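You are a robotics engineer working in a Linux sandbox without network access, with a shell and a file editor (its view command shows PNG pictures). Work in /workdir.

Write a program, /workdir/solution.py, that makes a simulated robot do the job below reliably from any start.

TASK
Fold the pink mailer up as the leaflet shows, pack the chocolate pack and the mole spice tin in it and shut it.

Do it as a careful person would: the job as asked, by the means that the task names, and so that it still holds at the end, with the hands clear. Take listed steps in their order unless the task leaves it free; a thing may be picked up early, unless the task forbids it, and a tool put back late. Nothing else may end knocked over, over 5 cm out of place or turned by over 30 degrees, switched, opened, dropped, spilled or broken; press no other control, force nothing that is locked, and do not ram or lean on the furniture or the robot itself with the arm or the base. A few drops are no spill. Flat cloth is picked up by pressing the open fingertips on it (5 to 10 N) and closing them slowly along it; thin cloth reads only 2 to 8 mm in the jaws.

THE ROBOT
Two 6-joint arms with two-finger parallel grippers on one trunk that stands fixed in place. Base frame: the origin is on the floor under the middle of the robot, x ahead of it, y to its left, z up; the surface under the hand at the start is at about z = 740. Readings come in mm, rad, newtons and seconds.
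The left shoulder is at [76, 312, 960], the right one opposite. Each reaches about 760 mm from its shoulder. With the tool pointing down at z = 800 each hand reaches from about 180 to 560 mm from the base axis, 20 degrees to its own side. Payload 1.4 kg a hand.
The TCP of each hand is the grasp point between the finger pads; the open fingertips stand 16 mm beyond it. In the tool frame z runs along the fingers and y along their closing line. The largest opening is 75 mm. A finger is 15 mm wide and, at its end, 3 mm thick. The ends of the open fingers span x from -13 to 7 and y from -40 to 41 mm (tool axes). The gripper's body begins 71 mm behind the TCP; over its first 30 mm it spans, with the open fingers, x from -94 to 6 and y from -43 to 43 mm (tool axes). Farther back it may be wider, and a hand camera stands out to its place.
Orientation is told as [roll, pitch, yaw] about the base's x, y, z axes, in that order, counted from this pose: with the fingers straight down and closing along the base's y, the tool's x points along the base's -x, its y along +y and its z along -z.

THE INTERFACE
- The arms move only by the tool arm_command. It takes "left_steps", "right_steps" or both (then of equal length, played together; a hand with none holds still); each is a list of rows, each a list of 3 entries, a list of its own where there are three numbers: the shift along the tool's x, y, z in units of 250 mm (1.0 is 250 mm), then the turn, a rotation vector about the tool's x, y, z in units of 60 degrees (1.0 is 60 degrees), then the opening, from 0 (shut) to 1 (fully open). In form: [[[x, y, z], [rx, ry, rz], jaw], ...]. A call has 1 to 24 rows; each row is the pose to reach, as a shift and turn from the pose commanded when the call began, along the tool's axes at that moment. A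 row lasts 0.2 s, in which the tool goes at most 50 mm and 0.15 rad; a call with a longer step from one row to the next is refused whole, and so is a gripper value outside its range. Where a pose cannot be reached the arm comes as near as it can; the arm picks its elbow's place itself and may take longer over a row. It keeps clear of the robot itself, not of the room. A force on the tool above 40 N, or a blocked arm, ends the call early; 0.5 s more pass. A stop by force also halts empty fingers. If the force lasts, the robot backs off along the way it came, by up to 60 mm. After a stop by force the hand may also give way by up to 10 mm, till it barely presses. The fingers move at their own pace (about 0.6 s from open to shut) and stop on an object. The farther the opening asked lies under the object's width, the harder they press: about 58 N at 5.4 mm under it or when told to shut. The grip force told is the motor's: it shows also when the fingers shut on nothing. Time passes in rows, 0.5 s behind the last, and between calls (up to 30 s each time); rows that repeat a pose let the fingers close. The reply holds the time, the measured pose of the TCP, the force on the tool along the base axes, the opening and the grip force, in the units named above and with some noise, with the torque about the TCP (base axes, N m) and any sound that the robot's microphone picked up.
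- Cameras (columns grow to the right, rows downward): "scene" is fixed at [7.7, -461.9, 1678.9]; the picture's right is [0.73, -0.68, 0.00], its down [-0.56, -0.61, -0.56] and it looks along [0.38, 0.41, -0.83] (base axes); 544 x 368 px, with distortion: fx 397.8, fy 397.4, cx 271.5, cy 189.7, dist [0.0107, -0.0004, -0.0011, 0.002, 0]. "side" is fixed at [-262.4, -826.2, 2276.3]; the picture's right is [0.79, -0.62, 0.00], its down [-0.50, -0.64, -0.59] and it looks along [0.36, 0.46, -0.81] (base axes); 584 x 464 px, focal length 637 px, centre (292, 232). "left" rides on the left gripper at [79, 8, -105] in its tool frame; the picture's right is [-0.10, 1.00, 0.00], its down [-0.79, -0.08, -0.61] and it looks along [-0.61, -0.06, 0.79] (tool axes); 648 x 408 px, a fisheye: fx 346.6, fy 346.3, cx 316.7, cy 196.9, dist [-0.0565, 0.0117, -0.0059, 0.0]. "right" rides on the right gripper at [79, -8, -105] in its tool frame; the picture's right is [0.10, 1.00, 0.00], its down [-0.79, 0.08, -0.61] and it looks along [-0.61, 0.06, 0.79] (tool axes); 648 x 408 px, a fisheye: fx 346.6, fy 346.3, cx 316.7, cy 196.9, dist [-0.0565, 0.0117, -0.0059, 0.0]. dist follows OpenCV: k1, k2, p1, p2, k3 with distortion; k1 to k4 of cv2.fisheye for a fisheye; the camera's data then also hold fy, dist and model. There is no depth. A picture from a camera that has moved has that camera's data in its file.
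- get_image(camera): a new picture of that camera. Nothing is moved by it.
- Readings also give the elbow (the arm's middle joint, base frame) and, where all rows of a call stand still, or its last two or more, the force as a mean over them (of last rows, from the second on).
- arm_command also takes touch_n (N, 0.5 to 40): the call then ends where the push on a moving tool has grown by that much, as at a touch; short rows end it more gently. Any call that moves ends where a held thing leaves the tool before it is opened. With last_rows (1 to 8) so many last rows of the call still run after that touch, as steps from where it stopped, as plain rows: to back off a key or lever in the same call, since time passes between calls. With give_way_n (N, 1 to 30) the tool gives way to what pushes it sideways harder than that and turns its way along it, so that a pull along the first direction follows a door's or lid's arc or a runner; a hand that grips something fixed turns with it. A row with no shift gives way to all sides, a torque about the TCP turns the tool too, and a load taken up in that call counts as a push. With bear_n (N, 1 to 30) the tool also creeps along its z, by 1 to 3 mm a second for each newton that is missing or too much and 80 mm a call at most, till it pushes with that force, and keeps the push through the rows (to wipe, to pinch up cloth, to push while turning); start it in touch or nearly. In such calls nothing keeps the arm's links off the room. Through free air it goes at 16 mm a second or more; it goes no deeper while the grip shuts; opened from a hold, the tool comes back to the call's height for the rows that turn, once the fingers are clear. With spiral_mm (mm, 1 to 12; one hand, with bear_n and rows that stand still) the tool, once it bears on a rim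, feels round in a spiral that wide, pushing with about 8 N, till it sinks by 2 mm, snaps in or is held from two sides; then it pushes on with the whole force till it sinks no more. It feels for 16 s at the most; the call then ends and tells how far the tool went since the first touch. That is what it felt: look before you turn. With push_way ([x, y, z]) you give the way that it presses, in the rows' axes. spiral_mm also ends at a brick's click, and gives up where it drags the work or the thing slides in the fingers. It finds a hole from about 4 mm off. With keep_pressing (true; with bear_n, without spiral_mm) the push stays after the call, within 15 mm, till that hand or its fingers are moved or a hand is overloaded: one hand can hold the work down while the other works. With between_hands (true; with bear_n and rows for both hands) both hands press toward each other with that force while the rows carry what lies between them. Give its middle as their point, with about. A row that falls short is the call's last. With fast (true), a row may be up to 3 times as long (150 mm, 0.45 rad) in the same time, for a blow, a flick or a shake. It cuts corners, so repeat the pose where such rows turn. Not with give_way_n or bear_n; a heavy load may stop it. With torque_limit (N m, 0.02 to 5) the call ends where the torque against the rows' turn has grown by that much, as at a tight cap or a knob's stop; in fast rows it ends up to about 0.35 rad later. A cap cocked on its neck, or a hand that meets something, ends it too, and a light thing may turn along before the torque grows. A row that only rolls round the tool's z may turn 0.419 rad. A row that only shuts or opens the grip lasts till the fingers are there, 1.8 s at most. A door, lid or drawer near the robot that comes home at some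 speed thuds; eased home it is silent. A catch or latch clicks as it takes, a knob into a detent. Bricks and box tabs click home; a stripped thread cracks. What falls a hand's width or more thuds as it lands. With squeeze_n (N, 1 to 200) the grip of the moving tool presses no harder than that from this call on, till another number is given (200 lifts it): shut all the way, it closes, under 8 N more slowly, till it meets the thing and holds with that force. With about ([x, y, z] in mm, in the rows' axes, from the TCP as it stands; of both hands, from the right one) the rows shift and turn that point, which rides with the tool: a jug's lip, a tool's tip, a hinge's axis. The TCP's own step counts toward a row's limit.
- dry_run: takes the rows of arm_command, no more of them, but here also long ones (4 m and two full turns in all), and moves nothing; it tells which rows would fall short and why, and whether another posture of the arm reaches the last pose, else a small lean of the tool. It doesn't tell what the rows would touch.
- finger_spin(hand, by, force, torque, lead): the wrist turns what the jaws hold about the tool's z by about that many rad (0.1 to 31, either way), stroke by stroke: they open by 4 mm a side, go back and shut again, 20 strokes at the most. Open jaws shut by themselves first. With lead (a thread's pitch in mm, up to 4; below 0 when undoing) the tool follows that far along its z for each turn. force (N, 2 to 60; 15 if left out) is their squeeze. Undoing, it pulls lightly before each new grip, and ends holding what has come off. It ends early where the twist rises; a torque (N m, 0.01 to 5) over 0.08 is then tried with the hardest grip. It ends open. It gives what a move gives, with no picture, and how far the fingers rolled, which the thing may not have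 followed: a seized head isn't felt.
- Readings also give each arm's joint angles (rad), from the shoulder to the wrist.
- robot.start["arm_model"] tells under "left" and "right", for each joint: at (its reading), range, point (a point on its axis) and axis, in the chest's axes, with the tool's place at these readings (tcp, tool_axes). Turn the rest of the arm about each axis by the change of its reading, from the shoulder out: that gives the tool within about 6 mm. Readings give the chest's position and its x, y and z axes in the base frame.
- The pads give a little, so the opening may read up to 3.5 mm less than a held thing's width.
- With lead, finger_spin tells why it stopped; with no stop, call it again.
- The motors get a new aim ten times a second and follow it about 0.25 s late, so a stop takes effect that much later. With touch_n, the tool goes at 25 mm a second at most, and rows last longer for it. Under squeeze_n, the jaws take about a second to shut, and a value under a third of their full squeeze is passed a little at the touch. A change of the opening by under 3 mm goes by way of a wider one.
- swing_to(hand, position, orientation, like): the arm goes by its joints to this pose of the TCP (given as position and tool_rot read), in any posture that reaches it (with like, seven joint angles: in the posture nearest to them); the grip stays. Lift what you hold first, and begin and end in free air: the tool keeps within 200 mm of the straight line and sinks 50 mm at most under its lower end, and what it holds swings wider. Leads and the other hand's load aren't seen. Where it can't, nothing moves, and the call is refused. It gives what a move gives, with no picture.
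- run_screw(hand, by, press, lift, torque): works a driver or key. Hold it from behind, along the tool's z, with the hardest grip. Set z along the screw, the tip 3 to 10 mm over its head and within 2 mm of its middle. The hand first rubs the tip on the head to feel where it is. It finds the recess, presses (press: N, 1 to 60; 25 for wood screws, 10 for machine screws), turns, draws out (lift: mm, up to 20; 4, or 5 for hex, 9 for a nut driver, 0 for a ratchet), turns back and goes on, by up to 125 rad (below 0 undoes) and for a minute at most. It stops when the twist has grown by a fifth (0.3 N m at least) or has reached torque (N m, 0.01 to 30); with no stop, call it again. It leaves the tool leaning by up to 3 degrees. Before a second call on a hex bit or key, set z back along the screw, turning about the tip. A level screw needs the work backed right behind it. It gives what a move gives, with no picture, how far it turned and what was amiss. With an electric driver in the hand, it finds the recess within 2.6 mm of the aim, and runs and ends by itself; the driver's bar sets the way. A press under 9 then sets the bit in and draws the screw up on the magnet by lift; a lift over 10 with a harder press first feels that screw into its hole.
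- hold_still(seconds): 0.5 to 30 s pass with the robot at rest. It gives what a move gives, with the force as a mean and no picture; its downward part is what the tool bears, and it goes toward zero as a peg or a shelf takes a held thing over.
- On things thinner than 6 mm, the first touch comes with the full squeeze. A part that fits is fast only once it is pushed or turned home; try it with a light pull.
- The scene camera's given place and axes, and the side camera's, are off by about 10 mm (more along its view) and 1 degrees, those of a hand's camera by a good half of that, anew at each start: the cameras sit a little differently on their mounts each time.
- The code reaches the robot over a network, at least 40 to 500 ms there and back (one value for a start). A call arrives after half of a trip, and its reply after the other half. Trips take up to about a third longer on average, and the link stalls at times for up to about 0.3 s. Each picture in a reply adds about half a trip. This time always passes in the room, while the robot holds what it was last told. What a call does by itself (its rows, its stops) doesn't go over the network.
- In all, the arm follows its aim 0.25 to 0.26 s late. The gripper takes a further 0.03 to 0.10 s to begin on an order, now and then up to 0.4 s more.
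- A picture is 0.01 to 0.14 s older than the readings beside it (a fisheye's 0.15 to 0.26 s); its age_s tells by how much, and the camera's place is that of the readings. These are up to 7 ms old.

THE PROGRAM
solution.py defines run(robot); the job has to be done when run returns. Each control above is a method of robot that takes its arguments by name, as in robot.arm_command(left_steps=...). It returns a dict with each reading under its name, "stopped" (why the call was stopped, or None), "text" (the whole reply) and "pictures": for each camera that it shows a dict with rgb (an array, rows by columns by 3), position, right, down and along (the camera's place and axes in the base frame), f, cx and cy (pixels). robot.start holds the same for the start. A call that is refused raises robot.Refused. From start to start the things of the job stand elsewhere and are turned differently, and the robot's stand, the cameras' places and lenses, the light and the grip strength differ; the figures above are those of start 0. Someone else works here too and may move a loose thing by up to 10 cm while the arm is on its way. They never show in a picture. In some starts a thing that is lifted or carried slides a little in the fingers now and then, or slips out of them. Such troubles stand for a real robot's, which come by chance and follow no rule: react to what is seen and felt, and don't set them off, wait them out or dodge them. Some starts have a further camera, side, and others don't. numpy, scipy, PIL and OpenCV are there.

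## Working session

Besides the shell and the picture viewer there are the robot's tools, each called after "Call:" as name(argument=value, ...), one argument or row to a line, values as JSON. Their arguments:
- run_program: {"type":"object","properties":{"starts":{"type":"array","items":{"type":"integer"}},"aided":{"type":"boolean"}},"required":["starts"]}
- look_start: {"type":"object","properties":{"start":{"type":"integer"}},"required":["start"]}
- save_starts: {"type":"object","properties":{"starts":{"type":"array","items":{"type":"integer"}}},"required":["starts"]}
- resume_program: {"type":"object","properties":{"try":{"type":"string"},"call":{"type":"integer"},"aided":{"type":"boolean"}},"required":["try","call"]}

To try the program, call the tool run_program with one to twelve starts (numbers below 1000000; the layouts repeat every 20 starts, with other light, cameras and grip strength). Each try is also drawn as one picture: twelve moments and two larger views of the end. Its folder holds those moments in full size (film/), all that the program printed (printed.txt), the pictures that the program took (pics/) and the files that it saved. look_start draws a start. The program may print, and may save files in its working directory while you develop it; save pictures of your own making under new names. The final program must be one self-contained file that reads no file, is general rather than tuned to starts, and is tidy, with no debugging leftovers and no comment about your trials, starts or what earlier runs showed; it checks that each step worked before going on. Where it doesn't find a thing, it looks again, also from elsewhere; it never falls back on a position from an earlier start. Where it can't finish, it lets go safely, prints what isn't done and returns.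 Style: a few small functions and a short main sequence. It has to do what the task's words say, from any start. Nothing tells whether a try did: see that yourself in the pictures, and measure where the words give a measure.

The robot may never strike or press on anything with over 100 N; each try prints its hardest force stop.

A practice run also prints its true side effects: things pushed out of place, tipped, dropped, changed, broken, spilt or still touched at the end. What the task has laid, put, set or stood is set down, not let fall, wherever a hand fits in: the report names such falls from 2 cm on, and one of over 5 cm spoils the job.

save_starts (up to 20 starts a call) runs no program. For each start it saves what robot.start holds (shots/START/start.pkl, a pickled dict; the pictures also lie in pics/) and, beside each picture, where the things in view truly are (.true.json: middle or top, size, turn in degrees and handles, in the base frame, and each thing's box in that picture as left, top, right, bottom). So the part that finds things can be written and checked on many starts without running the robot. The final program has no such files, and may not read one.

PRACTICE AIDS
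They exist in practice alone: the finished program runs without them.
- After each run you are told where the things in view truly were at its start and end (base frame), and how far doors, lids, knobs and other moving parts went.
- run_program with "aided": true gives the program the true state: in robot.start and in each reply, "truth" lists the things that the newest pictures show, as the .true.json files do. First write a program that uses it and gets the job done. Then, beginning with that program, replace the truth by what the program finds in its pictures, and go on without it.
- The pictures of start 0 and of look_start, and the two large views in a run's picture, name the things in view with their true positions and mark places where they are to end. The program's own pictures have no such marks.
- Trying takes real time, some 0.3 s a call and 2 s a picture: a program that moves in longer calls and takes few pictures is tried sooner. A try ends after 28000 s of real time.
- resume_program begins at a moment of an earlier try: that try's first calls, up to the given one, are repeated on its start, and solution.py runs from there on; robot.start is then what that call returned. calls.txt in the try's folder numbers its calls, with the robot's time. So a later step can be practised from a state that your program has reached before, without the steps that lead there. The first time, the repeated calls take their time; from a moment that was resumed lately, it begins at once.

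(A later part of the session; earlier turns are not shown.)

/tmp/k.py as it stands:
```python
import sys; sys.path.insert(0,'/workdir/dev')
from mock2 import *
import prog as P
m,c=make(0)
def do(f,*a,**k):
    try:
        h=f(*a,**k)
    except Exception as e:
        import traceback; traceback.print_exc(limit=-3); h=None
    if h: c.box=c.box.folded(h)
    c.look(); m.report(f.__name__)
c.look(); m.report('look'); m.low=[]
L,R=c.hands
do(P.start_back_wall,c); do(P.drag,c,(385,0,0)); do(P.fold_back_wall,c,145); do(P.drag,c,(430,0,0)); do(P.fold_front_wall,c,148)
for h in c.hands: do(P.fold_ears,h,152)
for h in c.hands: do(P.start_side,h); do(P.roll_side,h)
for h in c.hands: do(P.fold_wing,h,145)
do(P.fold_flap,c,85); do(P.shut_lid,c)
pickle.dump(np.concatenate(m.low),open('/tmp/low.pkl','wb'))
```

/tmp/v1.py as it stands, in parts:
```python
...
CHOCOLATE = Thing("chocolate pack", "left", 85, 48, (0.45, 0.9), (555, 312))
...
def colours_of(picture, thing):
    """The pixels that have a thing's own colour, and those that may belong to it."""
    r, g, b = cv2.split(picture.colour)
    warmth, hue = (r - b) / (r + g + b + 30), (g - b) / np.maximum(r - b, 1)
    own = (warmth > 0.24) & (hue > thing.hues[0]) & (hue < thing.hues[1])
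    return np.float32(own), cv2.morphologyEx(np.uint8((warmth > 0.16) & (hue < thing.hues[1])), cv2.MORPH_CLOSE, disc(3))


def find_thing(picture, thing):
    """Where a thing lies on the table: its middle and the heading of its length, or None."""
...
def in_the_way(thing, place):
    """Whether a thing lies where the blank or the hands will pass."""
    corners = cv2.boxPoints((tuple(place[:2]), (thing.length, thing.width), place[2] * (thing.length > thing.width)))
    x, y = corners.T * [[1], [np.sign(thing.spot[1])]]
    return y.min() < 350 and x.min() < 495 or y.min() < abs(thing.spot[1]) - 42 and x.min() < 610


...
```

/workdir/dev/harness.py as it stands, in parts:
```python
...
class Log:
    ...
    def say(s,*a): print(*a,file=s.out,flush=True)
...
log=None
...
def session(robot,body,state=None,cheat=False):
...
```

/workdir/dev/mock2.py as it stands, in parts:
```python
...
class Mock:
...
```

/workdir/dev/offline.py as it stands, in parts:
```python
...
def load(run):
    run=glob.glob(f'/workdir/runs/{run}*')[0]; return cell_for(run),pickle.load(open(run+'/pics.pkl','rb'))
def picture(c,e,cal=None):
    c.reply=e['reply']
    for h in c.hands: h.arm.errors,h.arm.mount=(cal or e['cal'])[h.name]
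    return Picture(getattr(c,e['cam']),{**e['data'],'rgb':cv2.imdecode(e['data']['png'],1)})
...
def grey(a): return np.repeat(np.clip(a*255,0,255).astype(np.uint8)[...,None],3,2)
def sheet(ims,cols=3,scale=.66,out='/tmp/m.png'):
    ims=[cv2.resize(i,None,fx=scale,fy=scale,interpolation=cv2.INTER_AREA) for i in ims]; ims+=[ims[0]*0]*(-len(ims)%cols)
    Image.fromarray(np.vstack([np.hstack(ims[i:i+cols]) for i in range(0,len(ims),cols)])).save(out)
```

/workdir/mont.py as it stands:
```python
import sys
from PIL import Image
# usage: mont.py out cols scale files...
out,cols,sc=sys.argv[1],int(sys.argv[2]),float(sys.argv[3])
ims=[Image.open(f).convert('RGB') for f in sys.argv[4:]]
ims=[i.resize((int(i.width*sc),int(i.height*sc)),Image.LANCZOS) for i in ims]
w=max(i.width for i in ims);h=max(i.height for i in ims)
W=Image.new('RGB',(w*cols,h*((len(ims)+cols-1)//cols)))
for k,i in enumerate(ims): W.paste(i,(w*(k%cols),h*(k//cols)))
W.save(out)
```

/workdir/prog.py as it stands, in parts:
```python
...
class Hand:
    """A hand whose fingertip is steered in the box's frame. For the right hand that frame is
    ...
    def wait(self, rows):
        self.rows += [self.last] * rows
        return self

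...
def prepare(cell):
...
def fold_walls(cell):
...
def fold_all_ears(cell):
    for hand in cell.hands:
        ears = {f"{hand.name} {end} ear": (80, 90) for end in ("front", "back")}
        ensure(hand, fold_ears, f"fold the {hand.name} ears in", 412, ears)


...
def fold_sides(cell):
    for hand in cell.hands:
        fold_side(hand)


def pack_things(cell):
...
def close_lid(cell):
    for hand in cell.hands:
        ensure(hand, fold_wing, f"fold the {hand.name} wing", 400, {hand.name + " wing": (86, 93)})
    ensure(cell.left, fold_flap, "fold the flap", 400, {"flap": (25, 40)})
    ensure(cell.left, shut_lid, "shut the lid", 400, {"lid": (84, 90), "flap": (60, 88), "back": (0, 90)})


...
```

```bash
cd /workdir && ls runs/077_start215/pics/*.png | tail -24 | xargs -n1 basename | tr '\n' ' '; echo; cat > dev/calls.py <<'EOF'
import sys,re
L=[l.split() for l in open(f'/workdir/runs/{sys.argv[1]}/calls.txt') if l[0].isdigit() or l.strip()[0].isdigit()]
s=''.join({'arm_command':'.','get_image':'P','hold_still':'h','swing_to':'S'}[l[3]] for l in L)
for m in re.finditer(r'[^P]*P+',s):
    g=m.group(); print(f'{m.start()+1}@{float(L[m.start()][1]):.0f}:'+re.sub(r'\.{3,}',lambda k:f'({len(k.group())})',g),end=' ')
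print()
EOF
python3 dev/calls.py 077_start215; echo; python3 dev/calls.py 077_start206
```

```text
202_left.png 203_right.png 210_left.png 211_right.png 235_left.png 236_right.png 256_left.png 257_right.png 264_left.png 265_right.png 282_left.png 283_right.png 290_left.png 291_right.png 306_left.png 307_right.png 313_left.png 314_right.png 333_left.png 334_right.png 340_left.png 341_right.png 360_left.png 361_right.png 
1@3:.SSPP 6@7:..P 9@14:.P 11@16:.P 13@19:.P 15@24:.P 17@26:..P 20@34:.P 22@36:.P 24@39:.P 26@43:.P 28@44:..P 31@53:.P 33@55:.P 35@59:.P 37@60:(10)P 48@79:.PP 51@83:.P 53@85:(10)P 64@104:.PP 67@110:(5)PP 74@126:(5)PP 81@137:..P 84@141:.P 86@143:.P 88@146:.P 90@148:.P 92@152:.P 94@156:.P 96@158:..P 99@163:.P 101@165:.P 103@168:.P 105@170:.P 107@174:.P 109@178:.P 111@180:..PP 115@190:(5)PP 122@203:(14)h(4)PP 143@244:(5)PP 150@259:(13)h(5)PP 171@301:(5)PP 178@315:(15)h(5)PP 201@364:(12)h(4)PP 220@402:(5)PP 227@416:(13)SSPP 244@446:(5)PP 251@460:(11)SSPP 266@488:(5)PP 273@502:(11)h(4)PP 291@539:(5)PP 298@553:(12)h(4)PP 

1@2:.SSPP 6@9:..P 9@17:.P 11@20:.P 13@24:.P 15@29:.P 17@32:..P 20@41:.P 22@44:.P 24@48:.P 26@54:.P 28@57:..P 31@66:.P 33@70:.P 35@74:.P 37@79:.P 39@82:(10)P 50@106:.PP 53@111:.P 55@114:(11)P 67@138:.PP 70@146:(5)PP 77@165:.P 79@168:.P 81@171:(10)P 92@193:.PP 95@200:(5)PP 102@214:..P 105@219:.P 107@222:.P 109@226:.P 111@229:.P 113@234:.P 115@239:.P 117@242:..P 120@248:.P 122@252:.P 124@255:.P 126@258:.P 128@264:.P 130@268:.P 132@271:..PP 136@283:(14)h(4)PP 157@332:(5)PP 164@350:(13)h(5)PP 185@399:.P 187@402:.P 189@404:(11)P 201@427:.PP 204@431:.P 206@434:.P 208@436:(11)P 220@459:.PP 223@464:.P 225@467:.P 227@469:(10)P 238@490:.PP 241@497:(5)PP 248@515:(15)h(5)PP 271@570:.P 273@573:.P 275@576:(10)P 286@597:.PP 289@602:.P 291@605:.P 293@607:(10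)P 304@628:.PP 307@636:(12)h(4)PP 326@679:.P 328@682:.P 330@685:(10)P 341@707:.PP 344@712:.P 346@714:.P 348@717:(10)P 359@738:.PP 362@743:.P 364@746:.P 366@748:(10)P 377@770:.PP 380@778:(10)h(4)PP 397@817:.P 399@820:.P 401@822:(10)P 412@844:.PP 415@849:.P 417@852:.P 419@854:(12)P 432@878:.PP 435@882:.P 437@886:.P 439@888:(10)P 450@909:.PP 453@914:.P 455@917:.P 457@919:(12)P 470@943:.PP 473@947:.P 475@950:.P 477@953:(11)P 489@975:.PP 492@982:(5)PP 499@998:(11)h(11)h(4)PP 529@1061:(5)PP 536@1076:(11)h(11)h(4)PP 566@1137:.P 568@1140:.P 570@1142:(12)P 583@1166:.PP 586@1171:(11)PP 599@1204:(11)PP 612@1235:.P 614@1238:.P 616@1240:(11)P 628@1264:.PP 631@1268:.P 633@1272:.P 635@1274:(12)P 648@1298:.PP 651@1303:.P 653@1306:.P 655@1308:(12)P 668@1332:.PP 671@1337:.P 673@1340:.P 675@1342:(12)P 688@1366:.PP 691@1371:.P 693@1374:.P 695@1376:(12)P 708@1400:.PP 711@1405:.P 713@1408:.P 715@1410:(11)P 727@1433:.PP 730@1440:(5)PP 737@1455:(7)h(6)h(23)SSPP 779@1536:.P 781@1539:.P 783@1542:(10)P 794@1563:.PP 797@1568:.P 799@1571:.P 801@1574:(10)P 812@1595:.PP 815@1600:.P 817@1603:.P 819@1605:(13)P 833@1630:.PP 836@1635:.P 838@1638:.P 840@1640:(11)P 852@1663:.PP 855@1668:.P 857@1671:.P 859@1674:(11)P 871@1696:.PP 874@1700:(6)PP 882@1716:.P 884@1720:.P 886@1722:(13)P 900@1747:.PP 903@1752:(10)PP 915@1785:(5)PP 922@1800:(22)PP 946@1848:.P 948@1851:.P 950@1853:(10)P 961@1875:.PP 964@1880:.P 966@1883:.P 968@1885:(10)P 979@1906:.PP 982@1911:.P 984@1914:.P 986@1916:(8)SSPP 998@1940:(6)PP 1006@1956:.P 1008@1959:.P 1010@1961:(10)P 1021@1983:.PP 1024@1988:.P 1026@1991:.P 1028@1993:(10)P 1039@2015:.PP 1042@2020:.P 1044@2023:.P 1046@2025:(10)P 1057@2046:.PP 1060@2051:(5)PP 1067@2063:.P 1069@2066:.P 1071@2069:(10)P 1082@2091:.PP 1085@2096:.P 1087@2100:.P 1089@2102:(8)SSPP 1101@2130:.P 1103@2132:(10)P 1114@2154:.PP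 1117@2159:.P 1119@2162:.P 1121@2164:(10)P 1132@2185:.PP 1135@2190:.P 1137@2193:.P 1139@2195:(10)P 1150@2218:.PP 1153@2223:.P 1155@2227:.P 1157@2229:(8)SSPP 1169@2257:.P 1171@2260:.P 1173@2262:(10)P 1184@2284:.PP 1187@2289:.P 1189@2293:.P 1191@2296:.P 1193@2299:(11)PP 1206@2331:.P 1208@2336:.P 1210@2339:(8)SSPP 1222@2364:.P 1224@2369:.P 1226@2371:(11)PP 1239@2403:(12)h(4)PP 1258@2446:(12)h(4)PP 1277@2486:(10)h(3)PP 1293@2526:(12)h(3)PP 
```

View /workdir/runs/077_start206/film.png

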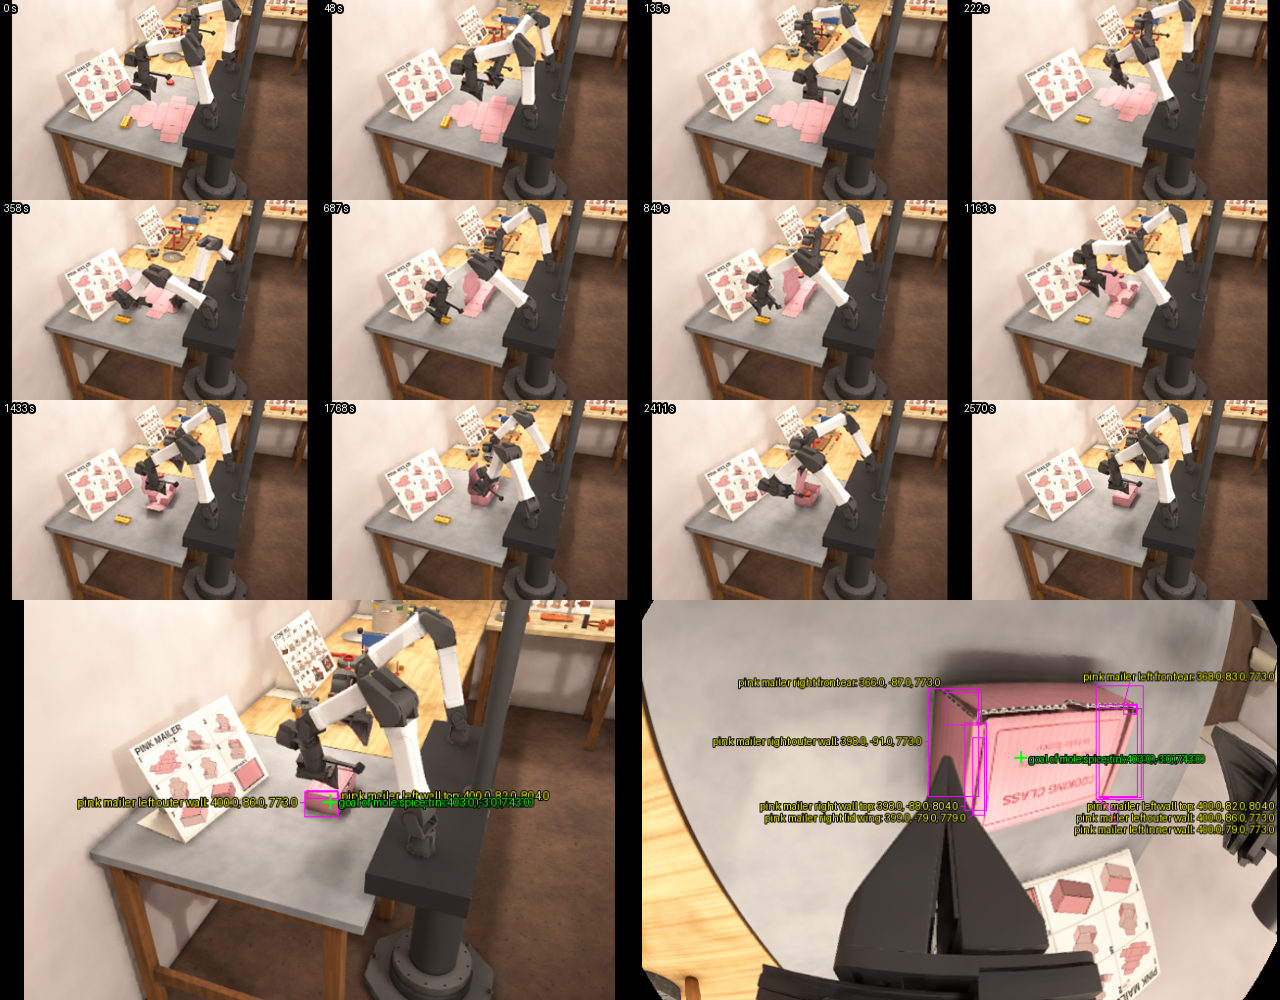

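```bash
cd /workdir && ls runs/077_start206/pics/*.png | xargs -n1 basename | sed -n '50,110p' | tr '\n' ' '; cd runs/077_start206/pics; python3 /workdir/dev/mont.py /tmp/m.png 3 0.66 $(ls *.png | awk -F_ '$1>=205 && $1<=262' | head -12) 2>&1 | tail -1; ls *.png | awk -F_ '$1>=205 && $1<=262' | head -12 | tr '\n' ' '
```

```text
1072_right.png 1074_left.png 1077_left.png 1088_left.png 1090_left.png 1091_right.png 1093_left.png 1095_left.png 1106_left.png 1108_left.png 1109_right.png 1111_left.png 1113_left.png 1124_left.png 1126_left.png 1127_right.png 1133_left.png 1134_right.png 1137_left.png 1139_left.png 1150_left.png 1152_left.png 1153_right.png 1155_left.png 1157_left.png 1168_left.png 1169_right.png 116_left.png 1171_left.png 1182_left.png 1184_left.png 1185_right.png 1187_left.png 1189_left.png 118_left.png 119_right.png 1201_left.png 1203_left.png 1204_right.png 1206_left.png 1208_left.png 1219_left.png 1221_left.png 1222_right.png 1224_left.png 1226_left.png 1237_left.png 1238_right.png 1240_left.png 1242_left.png 1253_left.png 1255_left.png 1256_right.png 1259_left.png 1261_left.png 1263_left.png 126_left.png 1275_left.png 1276_right.png 1278_right.png 127_right.png 
python3.13: can't open file '/workdir/dev/mont.py': [Errno 2] No such file or directory
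220_left.png 221_right.png 223_left.png 226_left.png 239_left.png 241_left.png 242_right.png 244_left.png 246_left.png 259_left.png 261_left.png 262_right.png 
```

```bash
cd /workdir/runs/077_start206/pics; python3 /workdir/mont.py /tmp/m.png 3 0.66 220_left.png 223_left.png 226_left.png 239_left.png 241_left.png 244_left.png 246_left.png 259_left.png 261_left.png; cat /workdir/dev/replay.py
```

```text
"""replays every look of some runs without the cheat: replay.py RUN... (env V=1 lists all misses)"""
import sys,os,re; sys.path.insert(0,'/workdir/dev')
from offline import *
import prog,time
from harness import SHORT
from multiprocessing import Pool
def hopes_for(name,prior,n):
    side='left' if n==0 else 'right'; S=lambda *a:dict(zip([side+' '+k for k in('outer','rim','inner')],a)); ears=lambda e:{f'{s} {e} ear':-12 for s in('left','right')}
    T={'lift the back wall':[{'back':28,'left back ear':14}],'fold the back wall up':[{'back':87,**ears('back')}],'lift the front wall':[{'front':48,'left front ear':0}],'fold the front wall up':[{'front':88,**ears('front')}],
     'start_side':[S(10,21,2)],'roll_side':[S(90,90,90),S(50,52,64)],'seat_side':[S(90,90,90),S(50,52,64)],'fold the flap':[{'flap':40}],'shut the lid':[{'lid':90,'flap':88,'back':90}]}
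    for s in('left','right'): T[f'fold the {s} ears in']=[{f'{s} {e} ear':90 for e in('front','back')}]; T[f'fold the {s} wing']=[{s+' wing':93}]
    return T.get(name,[])
def looks(run):
    c,L=load(run); marks=[(int(b),a) for a,b in re.findall(r'MARK (.*) call=(\d+)',open(glob.glob(f'/workdir/runs/{run}')[0]+'/out.txt').read())]
    L=[e for e in L if e['where'].startswith('measure')]; out=[]; n=0; last=''
    for a,b in zip(L[::2],L[1::2]):
        name=([m for k,m in marks if k<a['call']] or ['?'])[-1]
        if name=='start_side' and b['angles'].get('left outer',0)>30: n=1
        out.append((name,a,b,b['args'][0] if 'args' in b else hopes_for(name,None,n)))
    return c,out
def one(run):
    c,LL=looks(run); est=None; rows=[]
    for name,a,b,hopes in LL:
        if run=='075_start5' and b['call']>545: break
        pics=[picture(c,a),picture(c,b)]; it=iter(pics); c.picture=lambda h:next(it)
        prior=Box(a['box'])
        if est is not None:
            st=np.r_[prior.place,est.state[3:]]
            for s in('left','right'):
                if prior[s+' rim']==90 and not(run=='075_start5' and s=='left'): N=[s+' '+k for k in('outer','rim','inner','front ear','back ear')]; st[[INDEX[k] for k in N]]=90; c.locked.update(N)
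            prior=Box(st)
        c.box=prior; t=time.process_time(); c.last_fit=None
        old=prog.refine
        def refine(*x,**k):
            r=old(*x,**k); c.last_fit=r; return r
        prog.refine=refine; ok=MEASURE(c,tuple(hopes),[NONE]); prog.refine=old
        est=c.box; T=b['angles']; err={k:est[k]-v for k,v in T.items()}
        rows.append((run,name,b['call'],ok,c.last_fit[2],est.place-b['place'],err,T,time.process_time()-t))
    return rows
import importlib.util
spec=importlib.util.spec_from_file_location('clean','/workdir/prog.py')
if __name__=='__main__':
    import harness
    MEASURE=[c.cell_contents for c in Cell.measure.__closure__ if getattr(c.cell_contents,'__name__','')=='measure'][0]
    prog.refine=[c.cell_contents for c in prog.refine.__closure__ if getattr(c.cell_contents,'__name__','')=='refine'][0]
    runs=[r.split('/')[-1] for p in sys.argv[1:] for r in sorted(glob.glob(f'/workdir/runs/{p}*'))]
    R=sum(Pool(2).map(one,runs),[]); pickle.dump(R,open('/tmp/replay.pkl','wb'))
    def stage(T): return 'shut' if T.get('lid',0)>60 else 'wings' if T.get('left wing',0)>60 else 'tray' if T.get('right outer',0)>80 else 'half' if T.get('left outer',0)>5 else 'walls' if T.get('front',0)>60 else 'back' if T.get('back',0)>60 else 'flat'
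    for s in ('flat','back','walls','half','tray','wings','shut'):
        r=[x for x in R if stage(x[7])==s]
        if not r: continue
        E=np.array([x[5] for x in r]); q=[x[4] for x in r]
        print(f'{s:6}n={len(r)} q {np.min(q):.2f}/{np.mean(q):.2f} mean',E.mean(0),'sd',E.std(0),'max',np.abs(E).max(0),' '.join(f"{SHORT[k]}{np.mean([x[6].get(k,0) for x in r]):+.1f}~{np.std([x[6].get(k,0) for x in r]):.1f}" for k in('front','back','lid','left wing','right wing')))
    print('cpu',np.mean([x[8] for x in R]).round(2))
    for run,name,call,ok,q,e,err,T,_ in R:
        bad=[f'{SHORT[k]}={T[k]:.0f}{v:+.0f}' for k,v in err.items() if abs(v)>(7 if k[-3:] not in('rim','ner') else 15) and not (k[-3:] in('rim','ner') and T[k.split()[0]+' outer']>80) and not (k=='flap' and T['lid']>80)]
        if bad or not ok or np.abs(e).max()>3.5: print(' ',run,name,call,'' if ok else 'FAIL',f'q={q:.2f}',e,*bad)
```

View /tmp/m.png

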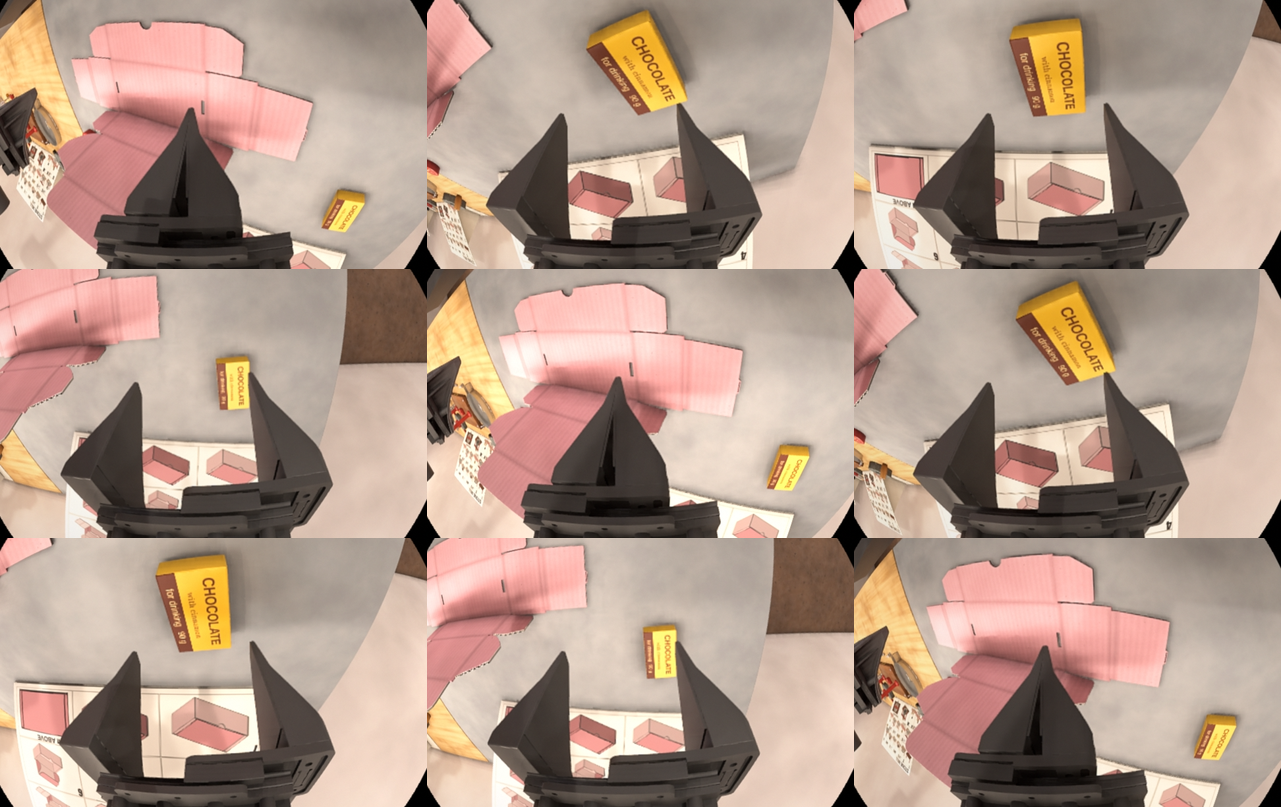

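Call:
save_starts(
  starts=[206,215],
)

```text
shots/206: start.pkl, pics/000_scene.true.json, pics/000_right.true.json, pics/000_left.true.json, pics/000_side.true.json
shots/215: start.pkl, pics/000_scene.true.json, pics/000_right.true.json, pics/000_left.true.json, pics/000_side.true.json
```

```bash
cd /workdir; cat runs/077_start206/pics/220_left.json; echo; cat dev/offline.py; ls runs/077_start206/pics/*.png | xargs -n1 basename | sort -n | head -75 | sed 's/.png//; s/_left/l/; s/_right/r/' | tr '\n' ' '
```

```text
{"position": [258.1, 197.4, 975.5], "right": [0.1501, 0.8882, -0.4344], "down": [0.812, 0.1399, 0.5666], "along": [0.564, -0.4377, -0.7001], "f": 346.6, "cx": 316.7, "cy": 196.9, "fy": 346.3, "dist": [-0.0565, 0.0117, -0.0059, 0.0], "model": "fisheye", "age_s": 0.159}
"""rebuilds Picture objects from a run's pics.pkl"""
import sys,pickle,glob; sys.path.insert(0,'/workdir'); sys.path.insert(0,'/workdir/dev')
from prog import *
from PIL import Image
np.set_printoptions(precision=1,suppress=True,linewidth=170)
class Dummy:
    class Refused(Exception): pass
    def __init__(s,start): s.start=start
def cell_for(run):
    n=int(run.split('start')[1]); d=glob.glob(f'/workdir/runs/*_start{n}/start.pkl')
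    return Cell(Dummy(pickle.load(open(sorted(d)[-1],'rb'))))
def load(run):
    run=glob.glob(f'/workdir/runs/{run}*')[0]; return cell_for(run),pickle.load(open(run+'/pics.pkl','rb'))
def picture(c,e,cal=None):
    c.reply=e['reply']
    for h in c.hands: h.arm.errors,h.arm.mount=(cal or e['cal'])[h.name]
    return Picture(getattr(c,e['cam']),{**e['data'],'rgb':cv2.imdecode(e['data']['png'],1)})
def overlay(p,box,camera=None,reach=3):
    camera=p.pose if camera is None else camera; im=np.clip(p.rgb,0,255).astype(np.uint8).copy(); pts,_,half=box.seen_from(camera); lab=p.render(pts,half)[0]
    e=cv2.morphologyEx(lab,cv2.MORPH_GRADIENT,np.ones((2,2)))>0; im[e]=(im[e]*.4+vec(0,150,150)).astype(np.uint8)
    for x,y in p.match(box,camera,reach)[2]: cv2.circle(im,(int(x+.5),int(y+.5)),1,(0,0,255),-1)
    return im
def grey(a): return np.repeat(np.clip(a*255,0,255).astype(np.uint8)[...,None],3,2)
def sheet(ims,cols=3,scale=.66,out='/tmp/m.png'):
    ims=[cv2.resize(i,None,fx=scale,fy=scale,interpolation=cv2.INTER_AREA) for i in ims]; ims+=[ims[0]*0]*(-len(ims)%cols)
    Image.fromarray(np.vstack([np.hstack(ims[i:i+cols]) for i in range(0,len(ims),cols)])).save(out)
000l 000r 000_scene 000_side 004l 006r 010l 012l 015l 018l 020l 025r 027r 030r 033r 036r 040l 042l 045l 047r 050l 064l 067l 068r 070r 086r 088l 089r 097l 098r 101l 103l 116l 118l 119r 126l 127r 131l 133l 136l 138l 140l 143l 145l 148r 151r 153r 155r 157r 160r 162r 165l 166r 189l 190r 197l 198r 220l 221r 223l 226l 239l 241l 242r 244l 246l 259l 261l 262r 264l 266l 278l 280l 281r 288l 
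```

```bash
cd /workdir; sed -n 1,60p dev/k.py | cut -c1-220
```

```text
import sys; sys.path.insert(0,'/workdir/dev')
from mock2 import *
import prog as P
Hand.level=property(lambda s:0.,lambda s,v:None); Hand.bear=lambda s:s.wait(1)
m,c=make(0); only=sys.argv[1:]
def do(name,f,after):
    if not only or name.split()[0] in only:
        c.rest()
        try: f()
        except Exception as e: traceback.print_exc(limit=-3)
    c.box=c.box.folded(after)
    if not only or name.split()[0] in only: c.look(); m.report(name)
def ensure(hand,step,what,x,goals):
    c.box=Box(np.r_[x,0,0,c.box.state[3:]]); do(step.__name__+' '+hand.name[0],lambda:step(hand,0),{n:h for n,(_,h) in goals.items()})
P.ensure=ensure; P.attempt=lambda c,a,*h:None
def dr():
    do('drag',lambda:drag(c,c.box.place+(10,0,0)),{}); c.box=Box(np.r_[408,0,0,c.box.state[3:]])
P.fold_walls(c); P.fold_all_ears(c); c.box=c.box.folded({'back':86,'front':88,'left wing':12})
for h in c.hands:
    A=lambda *a:dict(zip([h.name+' '+n for n in('outer','rim','inner')],a))
    do('start_side',lambda:start_side(h),A(10,21,2)); do('roll_side',lambda:roll_side(h),A(50,52,64)); dr(); do('roll_again',lambda:roll_side(h),A(90,88,92)); do('seat_side',lambda:seat_side(h,True),{}); dr()
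c.box=c.box.folded({'left wing':0}); P.close_lid(c)
```

```bash
cd /workdir; sed -n 1,50p dev/mock2.py | cut -c1-240
```

```text
"""kinematic stand-in for prog.py: reach, row length, body limit, clearance and swept area"""
import sys,pickle,os,traceback; sys.path.insert(0,'/workdir'); sys.path.insert(0,'/workdir/dev')
import prog
from prog import *
from scipy.spatial import ConvexHull
from functools import lru_cache
np.set_printoptions(precision=1,suppress=True,linewidth=170)
def bx(x0,x1,y0,y1,z0,z1): return [(x,y,z) for x in (x0,x1) for y in (y0,y1) for z in (z0,z1)]
@lru_cache(None)
def parts(j):
    sec=lambda z,x0,t,s:[(x,s*(j/2+y),z) for x in (x0,7) for y in (0,t)]
    P={}
    for s,n in ((1,'+'),(-1,'-')):
        P['tip'+n]=sec(17,-8,2.5,s)+sec(-13,-22,6.3,s); P['fing'+n]=sec(-13,-22,6.3,s)+sec(-53,-62,23,s)+sec(-69,-66,23,s)
    P['rack']=bx(-66,6,-43,43,-71,-58); P['rail']=bx(-94,6,-43,43,-101,-71); P['motor']=bx(-76,-12,-32,32,-200,-101)
    P['cam']=bx(62,100,-26,26,-125,-90); P['stalk']=bx(0,80,-8,8,-125,-105)
    o={}
    for k,v in P.items():
        v=np.array(v,float); w=np.random.default_rng(0).dirichlet(np.ones(len(v))*.12,120)@v; o[k]=(v,ConvexHull(v).equations,np.r_[v,w])
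    return o
MARGIN=float(os.environ.get('MARGIN',4)); FILL={}
for n,p in PANELS.items():
    lo,hi=p.corners.min(0),p.corners.max(0); g=[(x,y,1.5) for x in np.arange(lo[0],hi[0],6) for y in np.arange(lo[1],hi[1],6) if p.holds((x,y))]
    FILL[n]=np.r_[p.points,p.points+3.5*p.ways*(np.arange(len(p.points))%1==0)[:,None]*0,g]
CYL=np.array([(30*np.cos(a),30*np.sin(a),z) for a in np.arange(8)*np.pi/4 for z in (-70,62)]); CYL=(CYL,ConvexHull(CYL).equations,np.r_[CYL,CYL*(1,1,0)+(0,0,30),[(0,0,62)]])
def bodies(h,q,jaw):
    P=h.arm.true_pose(q); o={k:(P,*v) for k,v in parts(int(jaw/3)*3).items()}; _,pts,ax=h.arm.chain(q); d=ax[4]*np.sign((pts[4]-pts[5])@ax[4])
    o['j5']=(frame(pts[4],np.c_[ax[5],np.cross(d,ax[5]),d]),*CYL); return o
def dist(body,X):
    return (carried(inv(body[0]),X)@body[2][:,:3].T+body[2][:,3]).max(1).min()
def cloud(B): return np.concatenate([carried(b[0],b[3]) for b in B.values()])
class Mock:
    class Refused(Exception): pass
    def __init__(s,start=0):
        s.start=pickle.load(open(f'/workdir/shots/{start}/start.pkl','rb')); s.last={k:v for k,v in s.start.items() if k!='pictures'}; s.last.update(text='',stopped=None)
        s.arm={h:Arm(s.start,h) for h in('left','right')}; s.cmd={h:read_pose(s.start,h) for h in s.arm}; s.q={h:s.arm[h].home for h in s.arm}; s.rows=0; s.calls=0; s.pics=0; s.cell=None; s.bad={}; s.low=[]
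    def put(s,h,P,j):
        s.cmd[h]=P; s.q[h]=q=s.arm[h].solve(P,s.q[h]); qq=np.zeros(7); qq[JOINTS]=np.radians(q)
        s.last.update({h+'_position':P[:3,3].tolist(),h+'_tool_rot':Rotation.from_matrix(P[:3,:3]@FINGERS_DOWN).as_euler('xyz').tolist(),h+'_joint angles':qq.tolist(),h+'_opening':j})
    def arm_command(s,squeeze_n=None,touch_n=None,**kw):
        for h in s.arm:
            P0=s.cmd[h]
            for d,r,j in kw.get(h+'_steps',[]):
                P=P0@shifted(np.r_[np.array(d)*250,np.array(r)*60]); e=shift_between(s.cmd[h],P)
                if norm(e[:3])>50 or norm(e[3:])>8.59: raise s.Refused('row too long')
                s.put(h,P,j*75)
        s.rows+=max(len(v) for v in kw.values())+3.5; s.calls+=1
        return dict(s.last)
    def swing_to(s,**k): return dict(s.last)
    def hold_still(s,seconds): s.rows+=seconds*5; return dict(s.last)
```

```bash
cd /workdir; cat > dev/rerun.py <<'EOF'
"""replays an unaided try offline: perfect moves, recorded pictures. rerun.py RUN_startS"""
import sys,json,glob,os; sys.path.insert(0,'/workdir/dev')
from mock2 import Mock
from harness import *
import prog as P, harness as H
from PIL import Image
run_=sys.argv[1]; d='/workdir/runs/'+run_; os.chdir(d)
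files=sorted((f for f in glob.glob('pics/*.png') if not f.startswith('pics/000')),key=lambda f:int(f[5:].split('_')[0]))
class R(Mock):
    def get_image(s,camera):
        f=files.pop(0); assert camera in f,(f,camera); H.log.say('  PIC',f[5:-4])
        return dict(text='',stopped=None,pictures={camera:{**json.load(open(f[:-3]+'json')),'rgb':np.array(Image.open(f).convert('RGB'))}})
    def arm_command(s,squeeze_n=None,**k):
        r=Mock.arm_command(s,**k)
        if squeeze_n==22: r['text']='heard: click'
        return r
P.check_grip=lambda *a:None; Hand.level=property(lambda s:0.,lambda s,v:None); Hand.bear=lambda s:s.wait(1)
m=R(int(run_.split('start')[1])); m.last['t']=0
def body(c):
    P.prepare(c); P.fold_walls(c); P.fold_all_ears(c); P.fold_sides(c); P.pack_things(c); P.close_lid(c)
session(m,body)
EOF
(timeout 500 python3 dev/rerun.py 077_start215 2>&1 | tail -5) & (timeout 500 python3 dev/rerun.py 077_start206 2>&1 | tail -5); wait; grep -E "MARK|SEE|CAL|END|FIN|FIND|   (left|right)" runs/077_start215/out.txt | sed -E 's/ (t|real|cpu)=[0-9.]+//g' | cut -c1-200; echo; grep -E "MARK|SEE|CAL|END|FIN|FIND|   (left|right)" runs/077_start206/out.txt | sed -E 's/ (t|real|cpu)=[0-9.]+//g; s/ true None//' | cut -c1-200 | head -70
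```

```text
  CAL miss 0.7,0.6,0.6,0.8,1.0,0.7,0.5,0.7,0.4,0.7 place 261.2,-4.1,35.6 true None
   left 0.3,-0.4,0.8,0.3,0.9,0.2,-2.0,-2.2,1.6,0.4,-1.1,-0.3,1.6,-0.5,-0.6,0.1,-1.1,-0.0 mount 0.8,1.7,-3.1,1.3,0.4,0.4
   right -0.5,-0.8,0.9,2.5,-1.0,-1.4,2.0,2.2,-4.0,-0.1,-0.7,-0.5,1.2,-0.9,-1.0,-0.1,-1.1,-0.5 mount -2.7,0.3,3.1,1.5,0.3,0.1
  FIND chocolate pack 465,314,19 true None
  FIND spice tin None true None
  FIND spice tin 329,-292,95 true None
MARK park call=34
  FIND chocolate pack 467,318,20 true None
  FIND chocolate pack 553,312,1 true None
  SEE q=0.81 at 260.3,-4.5,35.6  
MARK park call=50
  FIND spice tin 328,-290,115 true None
  FIND spice tin 547,-256,154 true None
  SEE q=0.83 at 260.9,-4.3,35.6  
MARK drag call=66
  SEE q=0.78 at 314.1,-2.2,16.4  
MARK drag call=73
  SEE q=0.80 at 333.8,0.9,4.3  
  CAL miss 0.7,1.6,1.2,1.0,1.1,1.0,0.9,1.0,1.4,0.3,1.6,0.9,1.1,0.7,1.4,1.8,0.6,1.2,1.0,1.2,2.4,0.7,1.2,0.9 place 334.6,0.5,4.5 true None
   left 0.5,-0.1,0.1,0.5,1.1,0.5,-2.5,-0.4,-1.3,0.2,-1.0,-0.5,1.1,-0.1,-2.0,0.1,-1.1,-0.2 mount 0.8,1.7,-3.1,1.3,0.4,0.4
   right -0.5,-0.7,0.8,2.3,-1.3,-1.5,2.5,0.4,-4.7,-0.3,-0.7,-0.5,1.6,-0.4,-2.6,-0.0,-1.0,-0.6 mount -2.7,0.3,3.1,1.5,0.3,0.1
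  SEE q=0.80 at 334.3,0.6,4.5  
MARK drag call=114
  SEE q=0.81 at 338.9,0.7,2.5  
MARK lift the back wall call=121
  SEE q=0.76 at 340.0,-2.3,0.8  BW=31 LBE=13
MARK drag call=142
  SEE q=0.73 at 400.3,1.9,0.2  BW=28 LBE=13 LLW=-2
MARK fold the back wall up call=149
  SEE q=0.84 at 399.9,-5.7,-4.9  BW=84 LBE=-8 LLW=9 RBE=-11
MARK drag call=170
  SEE q=0.84 at 431.0,0.7,-2.5  BW=81 lid=3 LBE=-8 LLW=10 RBE=-11
MARK lift the front wall call=177
  SEE q=0.90 at 431.5,0.6,-2.9  FW=35 BW=81 lid=2 LFE=4 LBE=-7 LLW=10 RBE=-10
MARK fold the front wall up call=200
  SEE q=0.90 at 449.8,-7.3,8.4  FW=35 BW=77 LFE=50 LBE=-6 LLW=9 RBE=-10
MARK drag call=219
  SEE q=0.90 at 438.3,-1.0,2.5  FW=35 BW=76 lid=2 LFE=49 LBE=-7 LLW=10 RBE=-10
MARK fold the front wall up call=226
  SEE q=0.92 at 461.7,-6.4,-6.6  FW=52 BW=76 LFE=50 LBE=-6 LLW=10 RBE=-10
MARK drag call=245
  SEE q=0.88 at 441.2,0.4,-1.1  FW=52 BW=75 lid=2 LFE=49 LBE=-7 LLW=10 RBE=-10
MARK fold the front wall up call=252
  SEE q=0.91 at 448.8,2.5,-5.8  FW=53 BW=75 lid=2 LFE=49 LBE=-7 LLW=10 RBE=-10
MARK drag call=270
  SEE q=0.90 at 438.7,-0.1,-2.3  FW=53 BW=75 lid=2 LFE=49 LBE=-7 LLW=10 RBE=-10
MARK fold the front wall up call=277
  SEE q=0.86 at 455.9,0.8,-16.3  FW=54 BW=74 LFE=48 LBE=-6 LLW=10 RBE=-10
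MARK drag call=295
  SEE q=0.90 at 439.1,-0.7,-2.2  FW=54 BW=74 lid=2 LFE=48 LBE=-6 LLW=10 RBE=-10
MARK fold the front wall up call=302
  SEE q=0.86 at 457.0,1.3,-17.5  FW=54 BW=74 LFE=48 LBE=-6 LLW=10 RBE=-10
END Unfinished('could not fold the front wall up') ['body:20', 'fold_walls:1462', 'ensure:1442']
FIN clock=06:08:40

  CAL miss 0.7,0.8,0.6,0.6,0.8,0.5,0.8,0.7,0.5,0.7 place 292.1,165.3,10.6
   left -0.8,-0.6,0.8,-0.4,0.2,1.3,2.4,-0.6,-6.7,0.2,-1.2,0.8,0.4,1.0,-4.9,0.2,-1.0,-0.7 mount 9.2,1.7,-2.0,1.5,0.2,-0.2
   right 0.0,-0.5,-0.4,-3.6,-1.1,2.4,-2.4,0.6,-2.3,-0.7,-0.8,0.0,0.3,0.8,0.2,-0.1,-1.2,1.0 mount 2.0,-1.3,14.7,0.6,0.3,-0.0
  FIND chocolate pack None
  FIND chocolate pack None
  FIND chocolate pack 521,326,100
  FIND spice tin 442,-187,155
MARK park call=36
  FIND chocolate pack 524,323,100
  FIND chocolate pack 553,311,180
  SEE q=0.81 at 291.7,165.4,10.4  RLW=2
MARK park call=52
  FIND spice tin 443,-187,164
  FIND spice tin 545,-253,149
  SEE q=0.82 at 291.9,165.5,10.4  RLW=3
MARK drag call=68
  SEE q=0.82 at 338.4,19.1,5.3  TF=2
MARK park call=75
  FIND chocolate pack 620,309,0
  FIND chocolate pack 619,309,0
  FIND chocolate pack 553,310,0
  SEE q=0.83 at 337.6,19.3,5.3  TF=3
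MARK drag call=93
  SEE q=0.84 at 340.5,4.3,2.0  FW=-2 RLW=-2
  CAL miss 1.0,1.5,1.0,1.5,1.5,1.3,1.2,1.8,0.8,0.8,1.0,1.6,0.8,1.0,2.2,2.5,1.1,0.8,1.7,2.0,2.5,1.7,1.5,2.2 place 340.1,2.6,1.7
   left -0.6,0.3,0.2,-0.2,0.2,1.3,2.2,1.4,-6.1,-0.0,-2.0,0.6,0.5,0.7,-2.4,0.2,-1.1,-0.7 mount 9.2,1.7,-2.0,1.5,0.2,-0.2
   right 0.2,0.5,-0.5,-3.7,-1.3,2.8,-2.2,-1.4,-5.3,-0.3,-1.8,0.2,0.3,0.8,-2.2,0.0,-1.2,1.2 mount 2.0,-1.3,14.7,0.6,0.3,-0.0
  SEE q=0.80 at 340.1,2.8,1.7  
MARK lift the back wall call=134
  SEE q=0.78 at 341.4,1.5,0.5  BW=32 TF=3 LBE=16 LLW=-3
MARK drag call=155
  SEE q=0.77 at 402.7,2.2,-0.3  BW=29 LBE=16 LLW=-3
MARK fold the back wall up call=162
  SEE q=0.81 at 404.1,-5.7,-6.1  BW=86 LBE=-9 LLW=8 RBE=-12
MARK park call=183
  FIND chocolate pack 556,309,180
  FIND chocolate pack 555,311,0
  FIND chocolate pack 557,310,0
  SEE q=0.82 at 403.4,-5.2,-6.0  BW=85 lid=2 LBE=-7 LLW=9 RBE=-11
MARK park call=201
  FIND chocolate pack 558,310,0
  FIND chocolate pack 557,312,0
  FIND chocolate pack 555,309,0
  SEE q=0.87 at 403.6,-4.9,-6.0  BW=85 lid=2 LBE=-7 LLW=10 RBE=-11
MARK park call=219
  FIND chocolate pack 556,310,0
  FIND chocolate pack 556,311,0
  FIND chocolate pack 553,309,0
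  SEE q=0.85 at 403.5,-5.1,-6.0  BW=85 lid=3 LBE=-7 LLW=9 RBE=-11 RIW=2
MARK drag call=237
  SEE q=0.86 at 429.1,-1.7,-2.2  BW=83 lid=3 LBE=-8 LLW=9 RBE=-12
MARK lift the front wall call=244
  SEE q=0.86 at 429.6,-1.0,-2.2  FW=36 BW=83 lid=3 LFE=4 LBE=-7 LLW=9 RBE=-11 RLW=2 RIW=2
MARK park call=267
  FIND chocolate pack 554,310,0
  FIND chocolate pack 555,312,0
  FIND chocolate pack 551,309,0
  SEE q=0.86 at 429.4,-1.2,-2.3  FW=36 BW=83 lid=3 LFE=4 LBE=-7 LLW=9 RBE=-11 RLW=2 RIW=2
MARK park call=285
  FIND chocolate pack 552,311,0
  FIND chocolate pack 553,313,0
  FIND chocolate pack 553,308,0
  SEE q=0.87 at 429.6,-1.7,-2.3  FW=36 BW=84 lid=2 LFE=3 LBE=-7 LLW=9 LIW=2 RBE=-10 RIW=3
MARK fold the front wall up call=303
  SEE q=0.79 at 436.4,-2.1,0.1  FW=66 BW=77 lid=2 LBE=-7 LLW=7 RFE=-10 RBE=-10 RIW=3
MARK park call=322
  FIND chocolate pack 553,311,0
  FIND chocolate pack 554,313,0
  FIND chocolate pack 552,310,0
  SEE q=0.79 at 436.6,-2.6,0.1  FW=67 BW=77 lid=2 LBE=-7 LLW=8 RFE=-7 RBE=-11 RIW=3
```

```bash
cd /workdir; sed -n 50,90p dev/mock2.py | cut -c1-260; cat > /tmp/t1.py <<'EOF'
import sys; sys.path.insert(0,'/workdir/dev')
from offline import *
c,L=load('077_start206'); ims=[]
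for e in L:
    if e['cam']=='left' and e['where'].startswith('measure') and 100<e['call']<340:
        p=picture(c,e); r=find_thing(p,CHOCOLATE); print(e['call'],r,None if r is None else in_the_way(CHOCOLATE,r),p.table)
        if e['call'] in range(175,200) or 150<e['call']<162:
            own,mask=colours_of(p,CHOCOLATE); ims+=[p.rgb.astype(np.uint8),grey(own*.5+mask*.5)]
sheet(ims[:6],2,.9)
EOF
python3 /tmp/t1.py
```

```text
    def hold_still(s,seconds): s.rows+=seconds*5; return dict(s.last)
    def flag(s,w,k,v): s.bad.setdefault(w,{}); s.bad[w][k]=min(v,s.bad[w].get(k,1e9))
    def check(s,c):
        w='>'.join([f.name for f in traceback.extract_stack() if f.filename.endswith('prog.py') and f.name not in('play','go','<lambda>')][:3])
        fr=c.box.frames(); B=on_table(c.box.place); pts={n:carried(B@fr[n],FILL[n]) for n in PANELS}; N=max(len(h.rows) for h in c.hands)
        for i in range(N):
            T={}
            for h in c.hands:
                r=h.rows[i] if i<len(h.rows) else h.last; T[h]=(bodies(h,r.q,r.jaw),r)
            for h,(B_,r) in T.items():
                if i>=len(h.rows): continue
                m=np.minimum(r.q-h.arm.limits[0],h.arm.limits[1]-r.q); n=h.name[0]
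                if m.min()<4: s.flag(w,f'{n}J{m.argmin()+1}',m.min())
                other=cloud(T[h.other][0])
                for k,b in B_.items():
                    W=carried(b[0],b[3]); s.low.append(W[W[:,2]<TABLE+25,:2])
                    if W[:,2].min()-TABLE<2 and k[:3]!='tip': s.flag(w,f'{n}{k}/table',W[:,2].min()-TABLE)
                    g=np.maximum(W[:,0]-170,W[:,2]-845).min()
                    if g<5: s.flag(w,f'{n}{k}/body',g)
                    far=(W[:,0]-(W[:,2]-TABLE)*.5).max()
                    if far>615: s.flag(w,f'{n}{k}/leaflet',625-far)
                    if dist(b,other)<15: s.flag(w,f'{n}{k}/other',dist(b,other))
                    if k[:3]=='tip': continue
                    for pn,X in pts.items():
                        d=dist(b,X)
                        if d<MARGIN: s.flag(w,f"{n}{k}/{pn}"+(("@%d,%d,%d"%tuple(h.local(r.q,r.jaw)[0])) if os.environ.get("AT") else ""),d-1.5)
    def report(s,tag=''):
        print(f'== {tag} t={s.rows/5:.0f} calls={s.calls}')
        for w,d in s.bad.items(): print('  ',w,' '.join(f'{k}:{v:.0f}' for k,v in sorted(d.items(),key=lambda kv:kv[1])[:9]))
        s.bad={}
def make(start=0):
    m=Mock(start); c=Cell(m); old=Cell.play
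    def play(**k): m.check(c); old(c,**k)
    c.play=play
    def measure(hopes,*a):
        if hopes: c.box=c.box.folded(hopes[0])
        return True
    c.measure=measure; c.picture=lambda h:None
    return m,c
133 [555.2 305.1 177.2] False [198.6 184.7 173.6]
154 [555.9 307.9 179.8] False [177.6 164.9 154.1]
161 [555.8 309.5   0.5] False [170.7 157.5 146.7]
182 [550.4 295.1 159. ] True [187.4 172.9 161.1]
200 [553.2 295.8 159.2] True [203.1 187.9 175.6]
218 [551.7 297.1 159.4] True [182.  168.2 156.9]
236 [555.6 308.1 179.2] False [182.4 168.6 157.4]
243 [555.5 310.9   0.9] False [172.6 159.7 149.2]
266 [549.9 296.1 158.8] True [185.7 171.1 160.2]
284 [548.1 296.2 158.7] True [185.  170.3 159.3]
302 [554.9 308.6   0.1] False [169.7 156.5 146.3]
321 [548.4 297.  158.7] True [179.7 165.7 154.9]
339 [549.8 297.7 159.6] True [181.2 167.  156.2]
```

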